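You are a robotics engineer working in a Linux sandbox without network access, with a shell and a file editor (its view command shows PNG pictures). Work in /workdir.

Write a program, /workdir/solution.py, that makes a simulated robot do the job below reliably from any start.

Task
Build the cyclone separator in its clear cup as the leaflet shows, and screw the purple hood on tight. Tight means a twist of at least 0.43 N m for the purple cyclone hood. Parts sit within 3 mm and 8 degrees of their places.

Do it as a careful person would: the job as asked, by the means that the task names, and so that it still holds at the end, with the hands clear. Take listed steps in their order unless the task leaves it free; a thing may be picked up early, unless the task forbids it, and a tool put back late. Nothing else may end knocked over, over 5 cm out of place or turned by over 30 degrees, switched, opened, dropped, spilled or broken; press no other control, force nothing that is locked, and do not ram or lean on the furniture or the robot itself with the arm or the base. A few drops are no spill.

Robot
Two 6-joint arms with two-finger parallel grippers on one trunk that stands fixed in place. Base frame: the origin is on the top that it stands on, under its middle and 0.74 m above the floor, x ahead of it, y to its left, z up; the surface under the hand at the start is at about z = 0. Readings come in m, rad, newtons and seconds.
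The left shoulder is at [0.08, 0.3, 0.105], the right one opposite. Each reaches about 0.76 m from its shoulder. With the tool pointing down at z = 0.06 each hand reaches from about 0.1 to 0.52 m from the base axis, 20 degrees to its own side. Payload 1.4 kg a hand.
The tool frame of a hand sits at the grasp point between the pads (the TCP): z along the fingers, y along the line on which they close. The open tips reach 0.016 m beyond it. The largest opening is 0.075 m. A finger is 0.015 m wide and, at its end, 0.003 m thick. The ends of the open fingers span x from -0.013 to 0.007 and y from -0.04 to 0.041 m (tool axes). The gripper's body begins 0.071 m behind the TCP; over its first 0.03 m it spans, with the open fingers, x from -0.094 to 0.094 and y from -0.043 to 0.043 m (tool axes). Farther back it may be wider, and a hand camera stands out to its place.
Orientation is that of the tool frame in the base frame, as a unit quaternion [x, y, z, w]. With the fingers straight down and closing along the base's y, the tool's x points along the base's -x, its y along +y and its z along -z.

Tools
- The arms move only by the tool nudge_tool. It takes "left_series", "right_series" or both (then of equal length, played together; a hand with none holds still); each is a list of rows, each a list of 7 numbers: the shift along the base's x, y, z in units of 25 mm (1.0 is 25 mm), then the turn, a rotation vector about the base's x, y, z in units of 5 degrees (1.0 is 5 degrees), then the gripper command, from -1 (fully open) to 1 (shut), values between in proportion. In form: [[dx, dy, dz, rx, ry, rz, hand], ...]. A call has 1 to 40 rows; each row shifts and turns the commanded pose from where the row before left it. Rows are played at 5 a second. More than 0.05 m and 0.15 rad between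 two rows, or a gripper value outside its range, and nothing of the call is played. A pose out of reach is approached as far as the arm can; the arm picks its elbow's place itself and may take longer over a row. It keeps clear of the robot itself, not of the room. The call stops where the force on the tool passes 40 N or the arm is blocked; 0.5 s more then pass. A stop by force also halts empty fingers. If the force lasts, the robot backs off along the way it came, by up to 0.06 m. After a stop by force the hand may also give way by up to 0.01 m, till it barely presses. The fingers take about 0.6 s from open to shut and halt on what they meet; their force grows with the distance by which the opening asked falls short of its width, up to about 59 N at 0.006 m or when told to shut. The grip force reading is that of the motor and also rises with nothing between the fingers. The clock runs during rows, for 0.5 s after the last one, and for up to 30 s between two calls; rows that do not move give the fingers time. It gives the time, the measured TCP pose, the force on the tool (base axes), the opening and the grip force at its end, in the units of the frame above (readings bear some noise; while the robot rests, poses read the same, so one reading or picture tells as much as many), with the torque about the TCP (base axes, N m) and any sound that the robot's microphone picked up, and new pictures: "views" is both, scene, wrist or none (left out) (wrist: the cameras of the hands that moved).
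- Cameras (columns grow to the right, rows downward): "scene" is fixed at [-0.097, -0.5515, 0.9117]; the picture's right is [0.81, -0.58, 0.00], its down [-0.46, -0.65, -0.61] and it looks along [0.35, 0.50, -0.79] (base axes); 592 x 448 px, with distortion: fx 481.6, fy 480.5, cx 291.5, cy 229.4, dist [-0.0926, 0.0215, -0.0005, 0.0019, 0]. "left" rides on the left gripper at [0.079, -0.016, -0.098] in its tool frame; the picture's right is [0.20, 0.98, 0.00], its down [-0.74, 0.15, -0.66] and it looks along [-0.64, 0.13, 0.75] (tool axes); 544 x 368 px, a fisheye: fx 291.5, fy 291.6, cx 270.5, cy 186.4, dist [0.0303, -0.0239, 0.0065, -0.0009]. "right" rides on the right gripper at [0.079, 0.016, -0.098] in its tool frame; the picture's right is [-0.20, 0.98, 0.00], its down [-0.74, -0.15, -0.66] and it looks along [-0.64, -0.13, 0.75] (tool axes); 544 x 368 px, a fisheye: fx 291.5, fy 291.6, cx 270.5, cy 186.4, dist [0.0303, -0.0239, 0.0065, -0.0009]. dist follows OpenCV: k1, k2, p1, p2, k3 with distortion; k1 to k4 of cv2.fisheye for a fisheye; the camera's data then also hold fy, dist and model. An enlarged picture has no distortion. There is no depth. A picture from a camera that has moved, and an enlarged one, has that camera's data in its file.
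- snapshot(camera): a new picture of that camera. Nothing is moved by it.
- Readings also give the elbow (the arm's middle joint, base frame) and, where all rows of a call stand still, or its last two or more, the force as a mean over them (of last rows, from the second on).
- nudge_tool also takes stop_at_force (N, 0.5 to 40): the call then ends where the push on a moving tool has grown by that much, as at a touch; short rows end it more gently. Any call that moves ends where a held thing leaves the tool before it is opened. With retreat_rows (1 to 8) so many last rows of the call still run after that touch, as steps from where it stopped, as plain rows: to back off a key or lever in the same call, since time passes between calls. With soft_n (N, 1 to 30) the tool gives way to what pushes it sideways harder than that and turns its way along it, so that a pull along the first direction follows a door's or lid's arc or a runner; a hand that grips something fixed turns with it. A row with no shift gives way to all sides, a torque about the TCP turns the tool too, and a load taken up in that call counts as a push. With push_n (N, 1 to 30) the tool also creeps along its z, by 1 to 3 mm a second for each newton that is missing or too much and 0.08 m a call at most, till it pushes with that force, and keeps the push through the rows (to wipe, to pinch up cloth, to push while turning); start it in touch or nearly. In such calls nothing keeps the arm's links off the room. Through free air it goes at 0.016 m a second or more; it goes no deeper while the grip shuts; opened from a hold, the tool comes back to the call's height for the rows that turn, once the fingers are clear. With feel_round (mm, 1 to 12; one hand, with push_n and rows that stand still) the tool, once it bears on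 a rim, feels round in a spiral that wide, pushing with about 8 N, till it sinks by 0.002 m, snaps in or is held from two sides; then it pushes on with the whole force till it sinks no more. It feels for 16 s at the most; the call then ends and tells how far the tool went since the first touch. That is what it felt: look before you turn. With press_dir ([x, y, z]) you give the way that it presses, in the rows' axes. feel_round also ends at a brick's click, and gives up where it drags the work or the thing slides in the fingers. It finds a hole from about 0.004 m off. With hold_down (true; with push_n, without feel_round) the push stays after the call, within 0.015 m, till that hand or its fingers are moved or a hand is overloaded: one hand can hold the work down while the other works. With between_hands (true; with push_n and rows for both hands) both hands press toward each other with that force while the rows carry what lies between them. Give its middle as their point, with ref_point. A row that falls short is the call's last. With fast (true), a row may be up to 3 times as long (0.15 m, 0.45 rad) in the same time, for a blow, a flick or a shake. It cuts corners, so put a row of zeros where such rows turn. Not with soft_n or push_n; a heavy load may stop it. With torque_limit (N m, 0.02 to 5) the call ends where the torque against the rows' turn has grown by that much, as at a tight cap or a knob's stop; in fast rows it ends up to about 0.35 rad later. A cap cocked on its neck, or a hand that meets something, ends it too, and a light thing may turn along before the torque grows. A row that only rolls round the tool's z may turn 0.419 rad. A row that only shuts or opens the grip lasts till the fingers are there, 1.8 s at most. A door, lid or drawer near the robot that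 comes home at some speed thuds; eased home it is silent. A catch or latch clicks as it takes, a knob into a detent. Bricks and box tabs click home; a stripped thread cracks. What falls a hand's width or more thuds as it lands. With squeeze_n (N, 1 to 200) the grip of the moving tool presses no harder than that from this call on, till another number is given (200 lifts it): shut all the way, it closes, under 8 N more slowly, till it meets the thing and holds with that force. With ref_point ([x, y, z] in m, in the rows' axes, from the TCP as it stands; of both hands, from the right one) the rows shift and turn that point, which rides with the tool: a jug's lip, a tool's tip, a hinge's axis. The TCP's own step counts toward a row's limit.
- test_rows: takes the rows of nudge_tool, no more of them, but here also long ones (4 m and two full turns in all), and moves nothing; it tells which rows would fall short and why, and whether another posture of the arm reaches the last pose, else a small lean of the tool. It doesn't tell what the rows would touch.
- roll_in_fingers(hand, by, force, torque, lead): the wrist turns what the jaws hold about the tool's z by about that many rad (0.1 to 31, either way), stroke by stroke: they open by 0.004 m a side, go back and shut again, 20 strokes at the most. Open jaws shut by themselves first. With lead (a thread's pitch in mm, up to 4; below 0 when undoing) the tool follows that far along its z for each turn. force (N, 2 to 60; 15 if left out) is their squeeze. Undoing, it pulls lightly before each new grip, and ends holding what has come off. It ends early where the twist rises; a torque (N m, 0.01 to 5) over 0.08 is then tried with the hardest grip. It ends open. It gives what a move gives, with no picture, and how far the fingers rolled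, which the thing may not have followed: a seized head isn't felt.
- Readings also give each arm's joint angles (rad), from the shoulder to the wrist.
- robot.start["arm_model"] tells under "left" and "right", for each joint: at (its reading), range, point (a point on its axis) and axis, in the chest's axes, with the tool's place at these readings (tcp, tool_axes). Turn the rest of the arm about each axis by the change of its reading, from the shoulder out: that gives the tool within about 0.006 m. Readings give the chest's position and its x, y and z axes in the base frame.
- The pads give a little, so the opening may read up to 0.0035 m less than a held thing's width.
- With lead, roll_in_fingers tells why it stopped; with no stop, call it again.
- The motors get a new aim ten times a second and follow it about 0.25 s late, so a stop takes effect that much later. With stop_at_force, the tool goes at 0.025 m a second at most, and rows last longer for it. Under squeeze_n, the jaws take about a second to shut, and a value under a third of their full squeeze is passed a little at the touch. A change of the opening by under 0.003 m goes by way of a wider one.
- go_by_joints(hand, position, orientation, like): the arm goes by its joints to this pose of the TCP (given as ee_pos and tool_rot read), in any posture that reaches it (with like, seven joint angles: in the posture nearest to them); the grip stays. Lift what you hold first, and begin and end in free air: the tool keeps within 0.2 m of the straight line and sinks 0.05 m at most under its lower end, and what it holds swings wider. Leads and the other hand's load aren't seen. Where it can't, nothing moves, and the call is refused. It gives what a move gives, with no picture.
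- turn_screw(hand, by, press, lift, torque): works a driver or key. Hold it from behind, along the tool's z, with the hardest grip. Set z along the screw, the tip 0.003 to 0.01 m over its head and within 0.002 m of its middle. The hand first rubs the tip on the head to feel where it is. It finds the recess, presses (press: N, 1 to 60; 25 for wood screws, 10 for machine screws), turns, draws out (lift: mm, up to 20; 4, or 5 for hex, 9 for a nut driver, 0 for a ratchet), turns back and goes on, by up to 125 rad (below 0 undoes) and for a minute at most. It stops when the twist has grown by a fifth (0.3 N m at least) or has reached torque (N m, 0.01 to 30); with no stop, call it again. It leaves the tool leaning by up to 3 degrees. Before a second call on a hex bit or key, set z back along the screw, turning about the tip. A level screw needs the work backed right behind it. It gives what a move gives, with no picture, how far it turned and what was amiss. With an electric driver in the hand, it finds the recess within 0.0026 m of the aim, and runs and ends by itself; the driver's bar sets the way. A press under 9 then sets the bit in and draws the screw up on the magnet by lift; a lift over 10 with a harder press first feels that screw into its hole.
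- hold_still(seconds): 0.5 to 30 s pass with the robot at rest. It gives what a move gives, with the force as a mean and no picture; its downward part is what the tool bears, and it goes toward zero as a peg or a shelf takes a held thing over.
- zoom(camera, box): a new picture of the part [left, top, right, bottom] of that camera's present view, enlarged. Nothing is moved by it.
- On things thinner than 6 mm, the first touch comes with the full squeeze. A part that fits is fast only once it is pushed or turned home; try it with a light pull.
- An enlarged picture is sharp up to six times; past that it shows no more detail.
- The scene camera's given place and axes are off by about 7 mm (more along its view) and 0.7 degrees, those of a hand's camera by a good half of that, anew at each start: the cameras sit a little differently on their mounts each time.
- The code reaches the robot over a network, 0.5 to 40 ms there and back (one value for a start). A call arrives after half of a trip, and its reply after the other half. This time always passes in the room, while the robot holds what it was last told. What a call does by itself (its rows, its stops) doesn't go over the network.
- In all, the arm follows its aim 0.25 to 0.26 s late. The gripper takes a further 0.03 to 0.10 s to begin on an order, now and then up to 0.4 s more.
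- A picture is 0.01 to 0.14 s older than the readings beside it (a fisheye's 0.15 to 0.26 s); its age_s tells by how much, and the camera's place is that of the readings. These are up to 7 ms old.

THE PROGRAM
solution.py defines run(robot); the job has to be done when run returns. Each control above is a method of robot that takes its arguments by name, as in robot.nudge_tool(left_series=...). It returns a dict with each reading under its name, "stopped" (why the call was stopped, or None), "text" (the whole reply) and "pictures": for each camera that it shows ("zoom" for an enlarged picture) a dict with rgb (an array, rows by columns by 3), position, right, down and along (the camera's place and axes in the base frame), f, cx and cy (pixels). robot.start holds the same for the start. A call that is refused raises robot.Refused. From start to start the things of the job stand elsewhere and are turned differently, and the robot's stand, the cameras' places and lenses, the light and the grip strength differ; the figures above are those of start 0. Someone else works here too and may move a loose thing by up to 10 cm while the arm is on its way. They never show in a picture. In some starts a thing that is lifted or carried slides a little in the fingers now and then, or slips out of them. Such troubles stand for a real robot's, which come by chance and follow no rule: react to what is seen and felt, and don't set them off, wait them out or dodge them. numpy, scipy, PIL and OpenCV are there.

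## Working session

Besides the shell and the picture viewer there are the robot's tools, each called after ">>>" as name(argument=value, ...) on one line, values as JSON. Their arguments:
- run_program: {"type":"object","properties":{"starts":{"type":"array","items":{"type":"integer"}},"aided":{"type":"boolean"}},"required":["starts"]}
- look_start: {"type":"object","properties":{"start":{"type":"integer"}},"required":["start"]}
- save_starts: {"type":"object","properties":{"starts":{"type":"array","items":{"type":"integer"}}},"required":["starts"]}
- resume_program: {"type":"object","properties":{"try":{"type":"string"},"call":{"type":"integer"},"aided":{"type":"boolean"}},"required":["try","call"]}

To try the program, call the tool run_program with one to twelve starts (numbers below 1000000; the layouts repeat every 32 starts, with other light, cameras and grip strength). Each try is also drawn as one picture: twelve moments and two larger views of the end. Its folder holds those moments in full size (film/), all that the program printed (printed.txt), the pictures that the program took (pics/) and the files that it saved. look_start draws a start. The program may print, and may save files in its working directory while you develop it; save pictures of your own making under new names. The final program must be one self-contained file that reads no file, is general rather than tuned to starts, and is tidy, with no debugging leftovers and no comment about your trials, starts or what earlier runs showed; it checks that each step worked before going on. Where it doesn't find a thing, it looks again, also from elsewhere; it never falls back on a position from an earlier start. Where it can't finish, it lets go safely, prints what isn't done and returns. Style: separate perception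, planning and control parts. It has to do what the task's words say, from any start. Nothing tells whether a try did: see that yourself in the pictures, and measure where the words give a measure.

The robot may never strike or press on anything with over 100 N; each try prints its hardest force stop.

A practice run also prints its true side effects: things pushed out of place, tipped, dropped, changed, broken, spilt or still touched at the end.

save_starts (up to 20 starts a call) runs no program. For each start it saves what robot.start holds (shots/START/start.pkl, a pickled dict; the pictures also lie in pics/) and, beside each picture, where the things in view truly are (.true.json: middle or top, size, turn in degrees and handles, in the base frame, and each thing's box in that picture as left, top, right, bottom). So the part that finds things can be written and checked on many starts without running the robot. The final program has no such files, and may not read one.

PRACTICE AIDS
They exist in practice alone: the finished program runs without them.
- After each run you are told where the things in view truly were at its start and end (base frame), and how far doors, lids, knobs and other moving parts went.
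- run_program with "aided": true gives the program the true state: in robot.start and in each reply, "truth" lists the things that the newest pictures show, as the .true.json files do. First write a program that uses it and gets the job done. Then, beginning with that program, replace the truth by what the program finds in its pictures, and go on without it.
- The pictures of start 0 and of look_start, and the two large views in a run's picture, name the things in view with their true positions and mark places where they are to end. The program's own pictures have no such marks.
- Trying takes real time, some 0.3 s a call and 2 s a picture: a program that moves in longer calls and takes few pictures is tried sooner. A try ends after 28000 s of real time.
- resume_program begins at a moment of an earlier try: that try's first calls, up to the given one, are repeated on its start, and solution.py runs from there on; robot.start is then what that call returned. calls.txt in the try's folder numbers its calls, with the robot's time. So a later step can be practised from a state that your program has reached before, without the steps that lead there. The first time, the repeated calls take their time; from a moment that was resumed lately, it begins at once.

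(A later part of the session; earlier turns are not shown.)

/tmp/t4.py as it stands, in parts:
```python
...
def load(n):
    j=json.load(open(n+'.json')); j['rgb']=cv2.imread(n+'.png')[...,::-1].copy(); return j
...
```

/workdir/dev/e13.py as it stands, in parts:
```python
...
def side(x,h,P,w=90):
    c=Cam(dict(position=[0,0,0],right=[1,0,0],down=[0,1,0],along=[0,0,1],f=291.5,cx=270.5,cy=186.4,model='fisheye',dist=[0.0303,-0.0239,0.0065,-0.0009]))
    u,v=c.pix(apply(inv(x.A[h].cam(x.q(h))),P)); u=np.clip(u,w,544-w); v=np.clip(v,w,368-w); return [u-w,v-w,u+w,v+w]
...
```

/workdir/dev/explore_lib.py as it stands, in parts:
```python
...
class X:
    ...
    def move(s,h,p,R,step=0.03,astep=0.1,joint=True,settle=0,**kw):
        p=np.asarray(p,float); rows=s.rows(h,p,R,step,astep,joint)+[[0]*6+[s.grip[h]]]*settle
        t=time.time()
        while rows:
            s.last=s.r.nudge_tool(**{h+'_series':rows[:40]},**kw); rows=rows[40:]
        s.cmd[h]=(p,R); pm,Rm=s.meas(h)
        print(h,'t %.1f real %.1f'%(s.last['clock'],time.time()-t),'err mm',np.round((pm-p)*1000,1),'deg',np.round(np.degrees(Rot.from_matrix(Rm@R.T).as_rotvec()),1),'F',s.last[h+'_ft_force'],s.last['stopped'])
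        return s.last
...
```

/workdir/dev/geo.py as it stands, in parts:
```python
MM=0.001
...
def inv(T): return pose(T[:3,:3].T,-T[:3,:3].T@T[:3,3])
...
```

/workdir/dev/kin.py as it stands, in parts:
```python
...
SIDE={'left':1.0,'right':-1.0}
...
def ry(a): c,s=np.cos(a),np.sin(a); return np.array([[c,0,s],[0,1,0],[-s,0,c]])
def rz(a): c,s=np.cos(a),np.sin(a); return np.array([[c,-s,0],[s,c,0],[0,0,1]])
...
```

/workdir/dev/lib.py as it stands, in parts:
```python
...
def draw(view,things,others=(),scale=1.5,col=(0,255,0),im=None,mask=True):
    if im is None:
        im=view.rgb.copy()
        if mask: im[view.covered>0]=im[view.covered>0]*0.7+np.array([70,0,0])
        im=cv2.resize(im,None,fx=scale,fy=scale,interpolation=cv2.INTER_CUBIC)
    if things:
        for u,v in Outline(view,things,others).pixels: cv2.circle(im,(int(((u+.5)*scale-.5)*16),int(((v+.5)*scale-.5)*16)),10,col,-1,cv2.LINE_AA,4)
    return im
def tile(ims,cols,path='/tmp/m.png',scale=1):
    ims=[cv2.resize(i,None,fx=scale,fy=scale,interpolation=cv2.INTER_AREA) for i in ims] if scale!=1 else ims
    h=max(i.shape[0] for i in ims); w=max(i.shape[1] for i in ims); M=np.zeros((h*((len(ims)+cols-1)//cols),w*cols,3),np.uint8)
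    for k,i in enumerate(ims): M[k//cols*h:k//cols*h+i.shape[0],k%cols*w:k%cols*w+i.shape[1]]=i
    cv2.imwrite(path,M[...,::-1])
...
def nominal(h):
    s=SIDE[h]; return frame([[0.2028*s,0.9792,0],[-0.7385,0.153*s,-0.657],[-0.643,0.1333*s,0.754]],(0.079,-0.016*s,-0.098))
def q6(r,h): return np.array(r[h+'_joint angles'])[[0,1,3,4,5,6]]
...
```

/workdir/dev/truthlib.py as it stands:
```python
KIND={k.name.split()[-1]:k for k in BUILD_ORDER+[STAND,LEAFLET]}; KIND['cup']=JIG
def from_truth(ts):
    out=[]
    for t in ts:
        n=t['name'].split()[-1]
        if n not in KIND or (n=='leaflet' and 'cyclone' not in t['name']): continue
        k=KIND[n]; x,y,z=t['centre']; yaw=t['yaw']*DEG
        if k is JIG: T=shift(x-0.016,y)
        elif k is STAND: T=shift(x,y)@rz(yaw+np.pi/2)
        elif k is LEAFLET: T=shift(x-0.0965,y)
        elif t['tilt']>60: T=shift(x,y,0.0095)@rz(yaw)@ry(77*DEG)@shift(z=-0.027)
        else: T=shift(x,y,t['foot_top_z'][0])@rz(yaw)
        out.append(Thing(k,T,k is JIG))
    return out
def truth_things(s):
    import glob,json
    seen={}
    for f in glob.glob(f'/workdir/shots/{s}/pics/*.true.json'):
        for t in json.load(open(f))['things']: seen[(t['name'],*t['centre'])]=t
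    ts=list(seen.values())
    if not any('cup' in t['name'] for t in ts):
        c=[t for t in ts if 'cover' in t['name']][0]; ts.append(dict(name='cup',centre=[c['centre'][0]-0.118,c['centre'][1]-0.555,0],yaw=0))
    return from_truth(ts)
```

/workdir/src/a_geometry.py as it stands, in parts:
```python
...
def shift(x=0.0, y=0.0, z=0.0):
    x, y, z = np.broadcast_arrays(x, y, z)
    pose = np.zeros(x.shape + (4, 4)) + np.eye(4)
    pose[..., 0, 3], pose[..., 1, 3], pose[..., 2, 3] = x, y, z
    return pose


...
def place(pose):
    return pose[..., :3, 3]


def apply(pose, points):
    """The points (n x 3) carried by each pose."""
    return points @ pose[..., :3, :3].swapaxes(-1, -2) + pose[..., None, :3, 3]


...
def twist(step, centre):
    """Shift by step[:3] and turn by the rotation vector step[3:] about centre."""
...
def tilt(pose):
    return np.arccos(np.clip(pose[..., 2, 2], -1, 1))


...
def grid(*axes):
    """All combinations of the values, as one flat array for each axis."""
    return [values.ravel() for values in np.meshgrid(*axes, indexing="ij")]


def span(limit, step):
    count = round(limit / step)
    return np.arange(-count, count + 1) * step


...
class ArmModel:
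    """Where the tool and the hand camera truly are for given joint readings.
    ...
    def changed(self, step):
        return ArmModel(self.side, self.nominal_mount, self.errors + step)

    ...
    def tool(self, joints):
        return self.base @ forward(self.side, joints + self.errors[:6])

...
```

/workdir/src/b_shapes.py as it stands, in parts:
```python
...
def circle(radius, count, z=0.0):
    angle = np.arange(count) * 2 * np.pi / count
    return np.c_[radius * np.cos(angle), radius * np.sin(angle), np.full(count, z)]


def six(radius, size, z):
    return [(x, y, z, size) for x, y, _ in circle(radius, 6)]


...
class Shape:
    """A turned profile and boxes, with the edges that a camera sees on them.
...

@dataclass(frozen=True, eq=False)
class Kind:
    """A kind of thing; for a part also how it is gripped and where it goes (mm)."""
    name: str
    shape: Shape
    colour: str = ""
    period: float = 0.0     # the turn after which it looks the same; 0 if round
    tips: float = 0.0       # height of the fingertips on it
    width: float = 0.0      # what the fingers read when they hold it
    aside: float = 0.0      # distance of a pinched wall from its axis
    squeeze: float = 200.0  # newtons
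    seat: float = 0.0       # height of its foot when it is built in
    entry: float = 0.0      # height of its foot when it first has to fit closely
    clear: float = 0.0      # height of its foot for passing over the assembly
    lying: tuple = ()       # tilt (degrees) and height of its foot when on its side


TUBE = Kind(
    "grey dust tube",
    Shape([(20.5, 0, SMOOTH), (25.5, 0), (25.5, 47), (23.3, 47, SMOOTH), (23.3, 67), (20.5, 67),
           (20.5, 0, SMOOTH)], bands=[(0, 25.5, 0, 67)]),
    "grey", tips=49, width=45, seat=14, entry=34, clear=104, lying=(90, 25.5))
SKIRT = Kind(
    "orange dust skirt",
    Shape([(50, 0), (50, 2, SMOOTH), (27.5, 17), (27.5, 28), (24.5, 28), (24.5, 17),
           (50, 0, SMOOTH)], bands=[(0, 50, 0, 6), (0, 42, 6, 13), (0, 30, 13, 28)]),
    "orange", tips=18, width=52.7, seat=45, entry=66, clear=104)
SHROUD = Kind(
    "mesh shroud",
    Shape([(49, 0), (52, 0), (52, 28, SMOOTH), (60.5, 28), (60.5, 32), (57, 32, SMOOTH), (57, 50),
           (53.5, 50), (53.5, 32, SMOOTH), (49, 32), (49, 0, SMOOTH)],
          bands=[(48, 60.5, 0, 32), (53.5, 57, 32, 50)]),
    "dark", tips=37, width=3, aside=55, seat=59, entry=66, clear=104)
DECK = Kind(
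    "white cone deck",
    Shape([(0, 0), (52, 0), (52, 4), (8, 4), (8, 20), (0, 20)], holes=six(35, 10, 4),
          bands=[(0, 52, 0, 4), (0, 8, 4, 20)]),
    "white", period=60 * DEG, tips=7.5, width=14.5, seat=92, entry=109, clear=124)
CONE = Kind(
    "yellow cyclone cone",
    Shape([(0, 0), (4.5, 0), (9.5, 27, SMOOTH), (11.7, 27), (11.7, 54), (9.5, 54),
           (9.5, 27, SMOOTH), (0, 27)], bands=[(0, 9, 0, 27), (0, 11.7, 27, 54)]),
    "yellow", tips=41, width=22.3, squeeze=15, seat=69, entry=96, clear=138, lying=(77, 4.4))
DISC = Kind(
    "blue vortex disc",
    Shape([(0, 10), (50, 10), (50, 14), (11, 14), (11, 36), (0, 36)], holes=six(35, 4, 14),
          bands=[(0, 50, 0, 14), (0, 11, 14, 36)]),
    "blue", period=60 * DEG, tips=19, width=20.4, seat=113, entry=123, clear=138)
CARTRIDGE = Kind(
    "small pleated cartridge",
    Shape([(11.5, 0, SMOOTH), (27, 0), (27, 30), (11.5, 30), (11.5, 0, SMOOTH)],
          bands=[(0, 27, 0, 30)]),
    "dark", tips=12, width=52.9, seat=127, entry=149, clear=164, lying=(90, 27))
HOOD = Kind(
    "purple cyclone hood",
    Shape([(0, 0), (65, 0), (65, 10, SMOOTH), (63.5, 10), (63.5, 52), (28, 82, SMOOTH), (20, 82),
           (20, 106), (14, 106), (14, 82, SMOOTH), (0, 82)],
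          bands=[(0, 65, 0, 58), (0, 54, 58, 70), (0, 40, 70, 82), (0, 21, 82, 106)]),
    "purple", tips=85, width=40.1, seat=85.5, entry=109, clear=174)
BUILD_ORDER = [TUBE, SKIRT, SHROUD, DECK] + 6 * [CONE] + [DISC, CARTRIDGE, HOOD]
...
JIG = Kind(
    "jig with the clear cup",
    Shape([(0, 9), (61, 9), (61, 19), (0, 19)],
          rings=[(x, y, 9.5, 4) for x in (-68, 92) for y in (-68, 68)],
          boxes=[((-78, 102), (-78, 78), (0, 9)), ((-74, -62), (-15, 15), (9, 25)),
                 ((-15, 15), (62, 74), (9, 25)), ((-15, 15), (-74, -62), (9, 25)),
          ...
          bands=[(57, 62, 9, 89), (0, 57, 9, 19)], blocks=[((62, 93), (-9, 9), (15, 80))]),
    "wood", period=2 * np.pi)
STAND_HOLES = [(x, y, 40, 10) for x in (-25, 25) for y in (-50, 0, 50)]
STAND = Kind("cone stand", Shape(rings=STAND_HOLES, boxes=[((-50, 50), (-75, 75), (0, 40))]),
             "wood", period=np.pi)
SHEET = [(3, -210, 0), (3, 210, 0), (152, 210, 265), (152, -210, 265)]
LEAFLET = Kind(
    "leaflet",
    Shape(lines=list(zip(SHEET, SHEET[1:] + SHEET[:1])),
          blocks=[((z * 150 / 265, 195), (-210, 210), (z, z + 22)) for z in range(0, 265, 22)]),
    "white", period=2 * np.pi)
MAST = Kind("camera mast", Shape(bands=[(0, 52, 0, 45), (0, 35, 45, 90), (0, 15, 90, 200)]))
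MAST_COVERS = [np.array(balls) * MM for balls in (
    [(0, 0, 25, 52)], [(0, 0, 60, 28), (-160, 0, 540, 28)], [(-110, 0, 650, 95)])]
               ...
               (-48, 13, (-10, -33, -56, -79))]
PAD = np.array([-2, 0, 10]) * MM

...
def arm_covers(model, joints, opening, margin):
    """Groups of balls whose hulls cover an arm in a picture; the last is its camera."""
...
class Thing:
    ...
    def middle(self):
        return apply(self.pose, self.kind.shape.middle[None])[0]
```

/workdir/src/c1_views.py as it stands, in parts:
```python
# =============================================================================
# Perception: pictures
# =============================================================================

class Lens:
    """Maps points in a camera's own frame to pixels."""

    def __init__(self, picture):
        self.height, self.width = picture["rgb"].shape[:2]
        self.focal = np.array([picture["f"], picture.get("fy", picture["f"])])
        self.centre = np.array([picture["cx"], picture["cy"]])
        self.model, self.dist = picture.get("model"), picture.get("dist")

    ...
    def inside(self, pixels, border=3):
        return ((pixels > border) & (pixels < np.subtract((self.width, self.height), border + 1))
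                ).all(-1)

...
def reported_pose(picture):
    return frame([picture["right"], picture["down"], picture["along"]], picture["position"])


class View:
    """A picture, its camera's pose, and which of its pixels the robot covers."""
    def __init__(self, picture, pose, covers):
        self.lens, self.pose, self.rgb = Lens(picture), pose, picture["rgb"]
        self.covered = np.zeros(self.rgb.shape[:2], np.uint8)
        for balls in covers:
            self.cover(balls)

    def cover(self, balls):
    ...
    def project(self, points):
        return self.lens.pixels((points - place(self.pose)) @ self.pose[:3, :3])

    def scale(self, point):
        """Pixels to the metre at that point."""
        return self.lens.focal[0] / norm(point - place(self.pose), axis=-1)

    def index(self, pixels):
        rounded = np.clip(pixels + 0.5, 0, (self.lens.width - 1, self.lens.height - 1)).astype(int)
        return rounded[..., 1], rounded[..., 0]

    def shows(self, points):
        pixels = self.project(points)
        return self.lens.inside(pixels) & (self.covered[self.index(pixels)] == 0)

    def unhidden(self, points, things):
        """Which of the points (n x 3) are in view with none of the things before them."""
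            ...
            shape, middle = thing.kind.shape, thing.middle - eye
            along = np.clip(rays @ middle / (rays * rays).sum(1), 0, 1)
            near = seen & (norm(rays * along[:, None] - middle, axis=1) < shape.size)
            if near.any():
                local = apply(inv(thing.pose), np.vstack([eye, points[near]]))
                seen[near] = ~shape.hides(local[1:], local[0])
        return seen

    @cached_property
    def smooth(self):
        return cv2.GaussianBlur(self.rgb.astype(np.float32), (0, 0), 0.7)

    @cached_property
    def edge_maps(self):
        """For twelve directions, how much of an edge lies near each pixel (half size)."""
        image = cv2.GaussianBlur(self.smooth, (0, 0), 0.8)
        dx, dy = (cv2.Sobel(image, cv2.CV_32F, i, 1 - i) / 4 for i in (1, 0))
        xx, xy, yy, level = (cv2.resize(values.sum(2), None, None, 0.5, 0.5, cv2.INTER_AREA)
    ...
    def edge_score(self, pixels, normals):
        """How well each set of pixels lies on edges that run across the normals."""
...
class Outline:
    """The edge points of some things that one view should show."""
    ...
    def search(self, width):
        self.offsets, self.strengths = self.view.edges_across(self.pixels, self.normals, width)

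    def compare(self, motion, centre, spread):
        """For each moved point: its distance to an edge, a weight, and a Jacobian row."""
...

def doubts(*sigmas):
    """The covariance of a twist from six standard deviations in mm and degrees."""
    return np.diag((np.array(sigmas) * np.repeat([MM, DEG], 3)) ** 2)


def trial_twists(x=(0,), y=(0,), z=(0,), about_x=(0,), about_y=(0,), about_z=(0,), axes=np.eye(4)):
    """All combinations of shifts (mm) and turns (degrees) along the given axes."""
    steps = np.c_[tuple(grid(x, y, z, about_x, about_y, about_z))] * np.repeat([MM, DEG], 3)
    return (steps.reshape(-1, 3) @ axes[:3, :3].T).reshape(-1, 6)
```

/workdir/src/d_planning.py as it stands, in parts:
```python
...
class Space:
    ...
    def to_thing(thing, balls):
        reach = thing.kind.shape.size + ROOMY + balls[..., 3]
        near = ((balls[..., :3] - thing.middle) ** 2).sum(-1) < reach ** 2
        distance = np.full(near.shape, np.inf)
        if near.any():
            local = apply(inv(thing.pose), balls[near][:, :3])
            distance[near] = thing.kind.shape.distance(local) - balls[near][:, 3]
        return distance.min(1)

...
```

```bash
cd /workdir/src && python3 - <<'E'
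s=open('b_shapes.py').read()
s=s.replace('''def six(radius, size, z):''','''def dabs(*rings):
    """Points on level circles (r, z) that show a thing's colour from any side."""
    return np.vstack([circle(r, 8, z) for r, z in rings]) * MM


def six(radius, size, z):''')
s=s.replace('''    colour: str = ""
''','''    colour: str = ""
    dabs: np.ndarray = None
''')
s=s.replace('''    "grey", tips=49,''','''    "grey", dabs((17, 14), (17, 32), (17, 52)),
    tips=49,''')
s=s.replace('''    "orange", tips=18,''','''    "orange", dabs((44, 6), (34, 12)),
    tips=18,''')
s=s.replace('''    "dark", tips=37,''','''    "black", dabs((52, 14), (56, 30), (55, 42)),
    tips=37,''')
s=s.replace('''    "white", period=60 * DEG, tips=7.5,''','''    "white", dabs((48, 4), (18, 4)),
    period=60 * DEG, tips=7.5,''')
s=s.replace('''    "yellow", tips=41,''','''    "yellow", dabs((3, 16), (6, 31), (6, 44)),
    tips=41,''')
s=s.replace('''    "blue", period=60 * DEG, tips=19,''','''    "blue", dabs((44, 13), (22, 14)),
    period=60 * DEG, tips=19,''')
s=s.replace('''    "dark", tips=12,''','''    "charcoal", dabs((20, 8), (20, 26)),
    tips=12,''')
s=s.replace('''    "purple", tips=85,''','''    "purple", dabs((52, 25), (48, 55)),
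    tips=85,''')
s=s.replace('''    "wood", period=2 * np.pi)
STAND_HOLES''','''    "wood", np.c_[tuple(grid((-66, -45, 45, 66), (-66, -52, 52, 66), [9]))] * MM, period=2 * np.pi)
STAND_HOLES''')
s=s.replace('''             "wood", period=np.pi)''','''             "wood", dabs((42, 15), (42, 38), (8, 40)), period=np.pi)''')
s=s.replace('''    "white", period=2 * np.pi)
MAST''','''    "white", np.array([(3 + z * 0.56, y, z) for y in range(-200, 201, 50) for z in (8, 130, 258)]) * MM,
    period=2 * np.pi)
MAST''')
s=s.replace('''PAD = np.array''','''FINGER_EDGES = [((4.8, 40.8, 13.7), (4.3, 45.7, -12.3)), ((4.3, 45.7, -12.3), (3.2, 62.1, -48.9)),
                ((4.7, 37.7, 14.1), (-6.5, 37.1, 12.0)), ((-6.5, 37.1, 12.0), (-56.9, 41.4, -27.2))]
OPEN_FINGERS = Kind("open fingers", Shape(
    lines=np.vstack([FINGER_EDGES, np.multiply(FINGER_EDGES, (1, -1, 1))]),
    blocks=[((-57, 5), (-62, 62), (-49, 15))]))
PAD = np.array''')
s=s.replace('''        return apply(self.pose, self.kind.shape.middle[None])[0]
''','''        return apply(self.pose, self.kind.shape.middle[None])[0]

    @property
    def hull(self):
        return apply(self.pose, self.kind.shape.hull)

    def distance(self, points):
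        return self.kind.shape.distance(apply(inv(self.pose), points))

    def at(self, pose):
        return Thing(self.kind, pose, self.fixed)
''')
open('b_shapes.py','w').write(s)

s=open('c1_views.py').read()
s=s.replace('''class Lens:''','''# Log red/green, log blue/green and log brightness against the table: means, then spreads.
COLOURS = {
    "table": ((0, 0, 0), (0.04, 0.04, 0.45)),
    "grey": ((0.11, -0.05, -0.4), (0.05, 0.06, 0.6)),
    "black": ((0.11, -0.04, -1.2), (0.08, 0.08, 0.45)),
    "charcoal": ((0.16, -0.06, -0.65), (0.06, 0.06, 0.35)),
    "white": ((0.19, -0.13, 0.5), (0.07, 0.07, 0.25)),
    "wood": ((0.39, -0.46, -0.05), (0.08, 0.1, 0.4)),
    "yellow": ((0.4, -1.25, -0.4), (0.12, 0.3, 0.7)),
    "orange": ((0.87, -0.8, -0.3), (0.18, 0.3, 0.5)),
    "blue": ((-0.33, 0.41, -0.35), (0.13, 0.13, 0.4)),
    "purple": ((0.53, 0.57, -0.6), (0.17, 0.2, 0.5)),
}


def tints(rgb):
    red, green, blue = np.moveaxis(np.log(rgb + 6), -1, 0)
    return np.stack([red - green, blue - green, (red + green + blue) / 3], -1)


class Lens:''')
s=s.replace('''        for balls in covers:
            self.cover(balls)
''','''        self.table_tint, self.likenesses = None, {}
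        for balls in covers:
            self.cover(balls)
''')
s=s.replace('''    @cached_property
    def edge_maps(self):''','''    def measure_table(self, points):
        """The table's tint, taken as that of the bluer among these points; None if few show."""
        points = points[self.shows(points)]
        if len(points) < 100:
            return None
        found = tints(self.smooth[self.index(self.project(points))])
        low, high = np.percentile(found[:, 0], (10, 35))
        return np.median(found[(found[:, 0] >= low) & (found[:, 0] <= high)], 0)

    def likeness(self, colour, points):
        """How much the picture has that colour at the points, and which of them it shows."""
        if colour not in self.likenesses:
            seen = tints(self.smooth[::2, ::2]) - self.table_tint
            like, table = (np.exp(-0.5 * (((seen - mean) / spread) ** 2).sum(-1))
                           for mean, spread in (COLOURS[colour], COLOURS["table"]))
            self.likenesses[colour] = (like / (like + table + 0.04)).astype(np.float16)
        pixels = self.project(points)
        rows, columns = self.index(pixels)
        shown = self.lens.inside(pixels) & (self.covered[rows, columns] == 0)
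        return self.likenesses[colour][rows // 2, columns // 2] * shown, shown

    @cached_property
    def edge_maps(self):''')
i=s.index('@dataclass\nclass Fit:'); j=s.index('def doubts(')
s=s[:i]+'''@dataclass
class Fit:
    pose: np.ndarray            # where the first of the things turned out to be
    motion: np.ndarray          # what moves them all there
    support: float = 0.0        # the share of their edges that was found
    count: int = 0              # how many edge points were in view
    information: np.ndarray = field(default_factory=lambda: np.zeros((6, 6)))


def outlines(views, things, others, motion):
    moved = [thing.at(motion @ thing.pose) for thing in things]
    found = (Outline(view, moved, others) for view in views)
    return [outline for outline in found if len(outline.points) >= 8]


def refine(views, things, others, centre, doubt, motion, widths=(6, 3)):
    """Improves a motion of the things; doubt is the covariance of a twist round centre."""
    trust, anchor = inv(doubt), shift(*centre)
    for width in widths:
        seen, start = outlines(views, things, others, motion), motion
        if not seen:
            return Fit(things[0].pose, np.eye(4))
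        for outline in seen:
            outline.search(width)
        for spread in np.geomspace(width / 2, max(width / 5, 0.7), 4):
            pivot = place(motion @ anchor)
            rows = [outline.compare(motion @ inv(start), pivot, spread) for outline in seen]
            misses, weights, jacobian = map(np.concatenate, zip(*rows))
            weighted = jacobian.T * weights / spread ** 2 / max(1, weights.sum() / 60)
            information = weighted @ jacobian
            pull = weighted @ misses - trust @ gap(motion @ anchor, anchor)
            motion = twist(np.linalg.solve(information + trust, pull), pivot) @ motion
    return Fit(motion @ things[0].pose, motion, weights.mean(), len(weights), information)


def promising(views, things, others, motions, count):
    """The few distinct motions that put most edges of the things on edges in the views."""
    seen = outlines(views, things, others, np.eye(4))
    scores, total = np.zeros(len(motions)), sum(len(outline.points) for outline in seen)
    for outline in seen:
        some = slice(None, None, 1 + total * len(motions) // 500000)
        pixels = outline.view.project(apply(motions, outline.points[some]))
        scores += some.step * outline.view.edge_score(pixels, outline.normals[some]) / (total + 20)
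    if seen:
        probe = seen[0].view.project(apply(motions, seen[0].points[::len(seen[0].points) // 8]))
        for _ in range(count):
            best = scores.argmax()
            if np.isfinite(scores[best]):
                yield scores[best], motions[best]
            scores[norm(probe - probe[best], axis=2).max(1) < 6] = -np.inf


def align(views, options, others, doubt, trials, centre=None, tries=2):
    """Finds which option (a list of things) matches the views best, and how it must move.

    The trials are twists to start from; they and the doubt are about the centre,
    or about the middle of an option's first thing.
    """
    starts = []
    for things in options:
        pivot = things[0].middle if centre is None else centre
        starts += [(score, things, pivot, motion) for score, motion
                   in promising(views, things, others, twist(trials, pivot), tries)]
    starts.sort(key=lambda start: -start[0])
    fits = [refine(views, things, others, pivot, doubt, motion)
            for _, things, pivot, motion in starts[:tries]]
    return max(fits, key=lambda fit: fit.support * fit.count / (fit.count + 20),
               default=Fit(options[0][0].pose, np.eye(4)))


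'''+s[j:]
s=s.replace('''def doubts(*sigmas):
    """The covariance of a twist from six standard deviations in mm and degrees."""
    return np.diag((np.array(sigmas) * np.repeat([MM, DEG], 3)) ** 2)
''','''def doubts(*sigmas, axes=np.eye(4)):
    """The covariance of a twist from six spreads (mm, degrees) along the given axes."""
    root = np.kron(np.eye(2), axes[:3, :3]) * np.array(sigmas) * np.repeat([MM, DEG], 3)
    return root @ root.T
''')
open('c1_views.py','w').write(s)

s=open('d_planning.py').read()
s=s.replace('''            local = apply(inv(thing.pose), balls[near][:, :3])
            distance[near] = thing.kind.shape.distance(local) - balls[near][:, 3]
''','''            distance[near] = thing.distance(balls[near][:, :3]) - balls[near][:, 3]
''')
open('d_planning.py','w').write(s)
E
cat > c2_finding.py <<'E'


# =============================================================================
# Perception: finding and measuring things
# =============================================================================

SURE = 0.55     # the edge support from which a fit is believed


def table_points(centre, half_x, half_y, step):
    x, y = grid(centre[0] + span(half_x, step), centre[1] + span(half_y, step))
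    return np.c_[x, y, np.zeros(len(x))]


def colour_share(views, kind, points, hiders=None):
    """How much of the kind's colour the views show at each set of points, and how many show."""
    like, shown = 0.0, 0.0
    for view in views:
        values, seen = view.likeness(kind.colour, points)
        if hiders is not None:
            seen = view.unhidden(points, hiders)
        like, shown = like + (values * seen).sum(-1, dtype=float), shown + seen.sum(-1)
    return like / (shown + 0.2 * points.shape[-2]), shown / points.shape[-2]


def colour_peaks(views, kind, region, taken, lying):
    """Places in the region (centre, half sizes) that have the kind's colour, best first."""
    size = kind.shape.size
    places = table_points(*region, np.clip(size / 7, 0.005, 0.02))
    points = kind.dabs
    if lying:
        points = dabs((kind.shape.radius / MM / 2, kind.shape.radius / MM))
    places = places[np.any([view.shows(places + points.mean(0)) for view in views], 0)]
    for thing in taken:
        places = places[thing.distance(places + (0, 0, 0.008)) > 0.7 * kind.shape.radius]
    share = colour_share(views, kind, places[:, None] + points)[0]
    while len(share) and share.max() > 0.2:
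        best = places[share.argmax()]
        yield best
        share[norm(places - best, axis=1) < max(0.6 * size, 0.018)] = 0


def resting_poses(kind, spot, lying):
    """The ways that a thing may rest on the table at the spot."""
    if lying:
        slope, foot = kind.lying
        middle = kind.shape.middle[2]
        return (shift(*spot) @ rz(np.arange(0, 360, 15) * DEG)
                @ shift(-middle * np.sin(slope * DEG), 0, foot * MM) @ ry(slope * DEG))
    yaws = span(np.pi / 2 if kind is STAND else 30 * DEG, 15 * DEG) if kind.period else [0]
    return shift(*spot) @ rz(yaws)


def best_views(views, thing, others, count=3):
    """The views that show most of the thing, and largest."""
    points = apply(thing.pose, thing.kind.dabs)
    worth = [view.unhidden(points, others).mean() ** 2 * min(view.scale(thing.middle), 1500)
             for view in views]
    return [views[i] for i in np.argsort(worth)[::-1][:count] if worth[i] > 0.3 * max(worth)]


def fit_on_table(views, kind, spot, others, lying):
    """The resting pose near the spot that matches best, and how well (0 to 1)."""
    options = [[Thing(kind, pose)] for pose in resting_poses(kind, spot, lying)]
    views = best_views(views, options[0][0], others, 2 if lying else 3)
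    if not views:
        return None, 0.0
    reach = np.clip(kind.shape.size / MM * 0.3, 16 if lying else 10, 45)
    shifts = span(reach, max(2, reach / 10))
    turns = span(5, 2.5 if kind.shape.size > 0.08 else 5) if kind.period else (0,)
    fit = align(views, options, others, doubts(30, 30, 1.5, 0.5, 0.5, 15),
                trial_twists(shifts, shifts, about_z=turns), tries=3)
    share = colour_share(views, kind, apply(fit.pose, kind.dabs), others)[0]
    return fit.pose, fit.support * min(1, 0.4 + share) * fit.count / (fit.count + 6)


def collide(a, b):
    return min(a.distance(b.hull).min(), b.distance(a.hull).min(),
               b.distance(a.middle[None])[0]) < -0.004


def find(views, kind, count, region, others):
    """Up to so many things of the kind on the table, none of them where the others are."""
    found = []
    for lying in (False, True) if kind.lying else (False,):
        doubtful = []
        peaks = colour_peaks(views, kind, region, others + found, lying)
        for spot in itertools.islice(peaks, 2 * count + (2 if lying else 6)):
            if len(found) == count:
                return found
            pose, score = fit_on_table(views, kind, spot, others + found, lying)
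            if score > SURE + 0.1:
                if not any(collide(Thing(kind, pose), thing) for thing in others + found):
                    found.append(Thing(kind, pose))
            elif score > SURE:
                doubtful.append((score, Thing(kind, pose)))
        for _, thing in sorted(doubtful, key=lambda pair: -pair[0]):
            if len(found) < count and not any(collide(thing, other) for other in others + found):
                found.append(thing)
    return found


def has_left(view, thing, others):
    """Whether the view shows the thing's place, and the thing is not there."""
    share, shown = colour_share([view], thing.kind, apply(thing.pose, thing.kind.dabs), others)
    return shown > 0.6 and share < 0.25


def measure_loose(view, thing, others):
    """Where a thing on the table appears in a close view."""
    level = tilt(thing.pose) < 45 * DEG
    turns = span(9, 3) if thing.kind.period or not level else (0,)
    shifts = span(14, 1)
    return align([view], [[thing]], others, doubts(15, 15, 3, 0.8, 0.8, 10),
                 trial_twists(shifts, shifts, span(4, 2), about_z=turns), tries=3)


def measure_held(view, thing, others, tool):
    """Where a part in the fingers appears; it may have slid and swung between the pads."""
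    options = [[thing.at(twist(np.r_[0, 0, 0, tool[:3, 1] * swing], place(tool)) @ thing.pose)]
               for swing in span(16, 8) * DEG]
    trials = trial_twists(span(8, 1), span(3, 1), span(9, 1.5), about_y=span(3, 3), axes=tool)
    near = align([view], [[thing]], others, doubts(3, 2, 3, 2, 3, 2, axes=tool), trials,
                 place(tool))
    if near.support > SURE + 0.1:
        return near
    far = align([view], options, others, doubts(8, 4, 8, 4, 6, 4, axes=tool), trials,
                place(tool), tries=4)
    return far if far.support > near.support + 0.04 else near


def measure_seated(views, thing, others):
    """Where a part in the assembly appears; it may sit high or askew."""
    turns = span(4, 4)
    trials = trial_twists(span(5, 1), span(5, 1), (-1.5, 0, 1.5, 3, 5, 7), turns, turns)
    return align(views, [[thing]], others, doubts(4, 4, 4, 3, 3, 4), trials, tries=3)


def measure_assembly(view, fixed, others):
    """How far from its believed place the assembly appears in a hand camera's view."""
    shifts = span(6, 0.75)
    fit = align([view], [fixed], others, doubts(2, 2, 2, 0.35, 0.35, 0.35),
                trial_twists(shifts, shifts, span(3, 1.5), axes=view.pose), place(view.pose))
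    return fit if fit.support > SURE - 0.1 and fit.count > 25 else Fit(fixed[0].pose, np.eye(4))


def measure_camera(view, jig, others, doubt):
    """The true pose of a camera that is within doubt (degrees) of where it is thought to be."""
    turns = span(doubt, doubt / 20)
    trials = trial_twists(z=span(2 * doubt, 2 * doubt), about_x=turns, about_y=turns,
                          about_z=span(0.6 * doubt, 0.2 * doubt), axes=view.pose)
    fit = align([view], [[jig]], others, doubts(30, 30, 30, 6, 6, 6), trials, place(view.pose), 3)
    fit = refine([view], [jig], others, place(view.pose), doubts(30, 30, 30, 6, 6, 6), fit.motion)
    return inv(fit.motion) @ view.pose, fit


def measure_tcp(pictures, mount):
    """Where the grasp point lies in a hand camera's frame, from pictures of the open fingers."""
    views = [View(picture, mount, []) for picture in pictures]
    shifts = span(10, 1)
    fit = align(views, [[Thing(OPEN_FINGERS, np.eye(4))]], [], doubts(5, 5, 5, 0.5, 0.5, 0.5),
                trial_twists(shifts, shifts, span(10, 2)), place(mount))
    return place(inv(mount) @ fit.motion) if fit.support > SURE else None


# =============================================================================
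# Perception: calibrating an arm
# =============================================================================

ERROR_SPREAD = np.r_[np.array([0.8, 0.8, 0.8, 3.5, 2, 3]) * DEG, np.array([22, 22, 12]) * MM,
                     np.array([0.5, 0.5, 0.1]) * DEG, [4 * MM] * 3, [0.4 * DEG] * 3]
JOINT_NOISE = np.array([0.14, 0.06, 0.06, 0.1, 0.1, 0.15]) * DEG


def camera_slopes(model, joints):
    """How the camera's pose changes with each of the model's errors."""
    camera = model.camera(joints)
    return np.stack([gap(model.changed(step).camera(joints), camera) / 1e-5
                     for step in 1e-5 * np.eye(18)], -1)


def sighting_noise(slopes):
    loose = slopes[..., :6] * JOINT_NOISE
    return loose @ loose.swapaxes(-1, -2) + doubts(0.5, 0.5, 0.5, 0.1, 0.1, 0.1)


class Calibration:
    """Fits an arm's errors to the poses at which its camera was seen to be."""

    def __init__(self, model):
        self.model = model
        self.covariance = np.diag(ERROR_SPREAD ** 2)
        self.sightings = []
        self.tcp = None

    def add(self, joints, camera, information):
        self.sightings.append((joints, camera, inv(information + inv(doubts(30, 30, 30, 6, 6, 6)))))
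        self.solve()

    def solve(self):
        joints, cameras, covariances = map(np.array, zip(*self.sightings))
        for _ in range(5):
            slopes = camera_slopes(self.model, joints)
            misses = gap(cameras, self.model.camera(joints))
            trust = inv(covariances + sighting_noise(slopes))
            oddness = np.einsum("ni,nij,nj->n", misses, trust, misses)
            trust /= np.maximum(1, oddness / max(20, 3 * np.median(oddness)))[:, None, None] ** 2
            information = (np.einsum("nia,nij,njb->ab", slopes, trust, slopes)
                           + np.diag(ERROR_SPREAD ** -2))
            pull = (np.einsum("nia,nij,nj->a", slopes, trust, misses)
                    - self.model.errors / ERROR_SPREAD ** 2)
            if self.tcp is not None:
                now = place(inv(self.model.mount))
                slope = np.array([place(inv(self.model.changed(step).mount)) - now
                                  for step in 1e-5 * np.eye(18)]) / 1e-5
                information += slope @ slope.T / (0.5 * MM) ** 2
                pull += slope @ (self.tcp - now) / (0.5 * MM) ** 2
            self.covariance = inv(information)
            self.model = self.model.changed(self.covariance @ pull)

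    def doubt(self, joints):
        """The expected error of the camera's aim, in degrees."""
        slopes = camera_slopes(self.model, joints)
        spread = np.diag(slopes @ self.covariance @ slopes.T)
        return np.sqrt(spread[:3].sum() / 0.3 ** 2 + spread[3:].sum()) / DEG

    def gain(self, joints):
        """How much a sighting from each posture would tell."""
        slopes = camera_slopes(self.model, joints)
        expected = slopes @ self.covariance @ slopes.swapaxes(-1, -2)
        return np.linalg.slogdet(np.eye(6) + expected @ inv(sighting_noise(slopes)))[1]
E
cat > /tmp/t7.py <<'E'
exec(open('/workdir/dev/lib.py').read())
ims=[]
FIND=[(JIG,1),(LEAFLET,1),(STAND,1),(HOOD,1),(SKIRT,1),(DISC,1),(CONE,6),(DECK,1),(SHROUD,1),(CARTRIDGE,1),(TUBE,1)]
for s in map(int,sys.argv[1:]):
    st=pickle.load(open(f'/workdir/shots/{s}/start.pkl','rb')); th=truth_things(s)
    M={h:ArmModel(SIDE[h],nominal(h)) for h in SIDE}
    p=st['pictures']['scene']; v=View(p,reported_pose(p),sum([arm_covers(M[h],q6(st,h),0.075,0.004) for h in SIDE],[])+MAST_COVERS); t0=time.time()
    v.table_tint=v.measure_table(table_points((0.3,0),0.2,0.45,0.015)); F=[]; out=[]
    for k,n in FIND:
        f=find([v],k,n,((0.32,-0.1),0.36,0.65),F); F+=f
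        for t in f:
            d=min([norm(t.middle-o.middle) for o in th if o.kind is k],default=9); out.append('%s:%s'%(k.name.split()[-1][:4],'%.0f'%(d*1000) if d<1 else '?'))
    print(s,'%.1fs'%(time.time()-t0),*out); ims.append(draw(v,F,scale=1.25))
tile(ims[:4],2)
E
python3 /tmp/t7.py 0 4 10 13 1 2 3 5 6 7
```

```text
0 3.1s cup:13 leaf:102 stan:11 skir:19 cone:11 cone:17 cone:16 cone:11 cone:16 cone:11 shro:14 cart:11 tube:11
4 5.7s cup:25 stan:28 skir:21 disc:30 cone:31 cone:33 cone:27 cone:23 cone:25 deck:23 cart:31 tube:20
10 6.9s cup:23 stan:? hood:17 skir:41 disc:23 cone:22 cone:26 cone:15 cone:14 cone:17 cone:19 shro:31 cart:17 tube:36
13 5.8s cup:18 skir:16 cone:17 cone:17 cone:16 cone:17 cone:18 deck:22 shro:18 cart:16 tube:391
1 5.8s cup:6 leaf:31 hood:7 skir:9 disc:7 cone:11 cone:6 cone:27 shro:7 cart:10 tube:8
2 3.2s cup:6 leaf:? stan:5 skir:4 disc:6 cone:7 cone:5 cone:8 cone:9 cone:5 cone:6 shro:5 cart:3 tube:3
3 4.1s cup:17 stan:18 skir:18 disc:16 cone:16 cone:15 cone:14 cone:18 cone:16 shro:13 cart:554 tube:340
5 2.7s cup:10 leaf:? stan:11 hood:8 disc:11 cone:12 cone:9 cone:11 cone:12 cone:11 cone:10 deck:8 cart:12 tube:12
6 2.6s cup:34 leaf:? stan:30 hood:31 skir:34 disc:32 cone:29 cone:28 cone:26 cone:29 cone:28 cone:31 deck:42 shro:36 cart:27 tube:37
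7 2.5s cup:26 leaf:27 stan:26 hood:29 disc:28 cone:25 cone:27 cone:28 cone:27 cone:29 cone:26 deck:32 cart:25 tube:28
```

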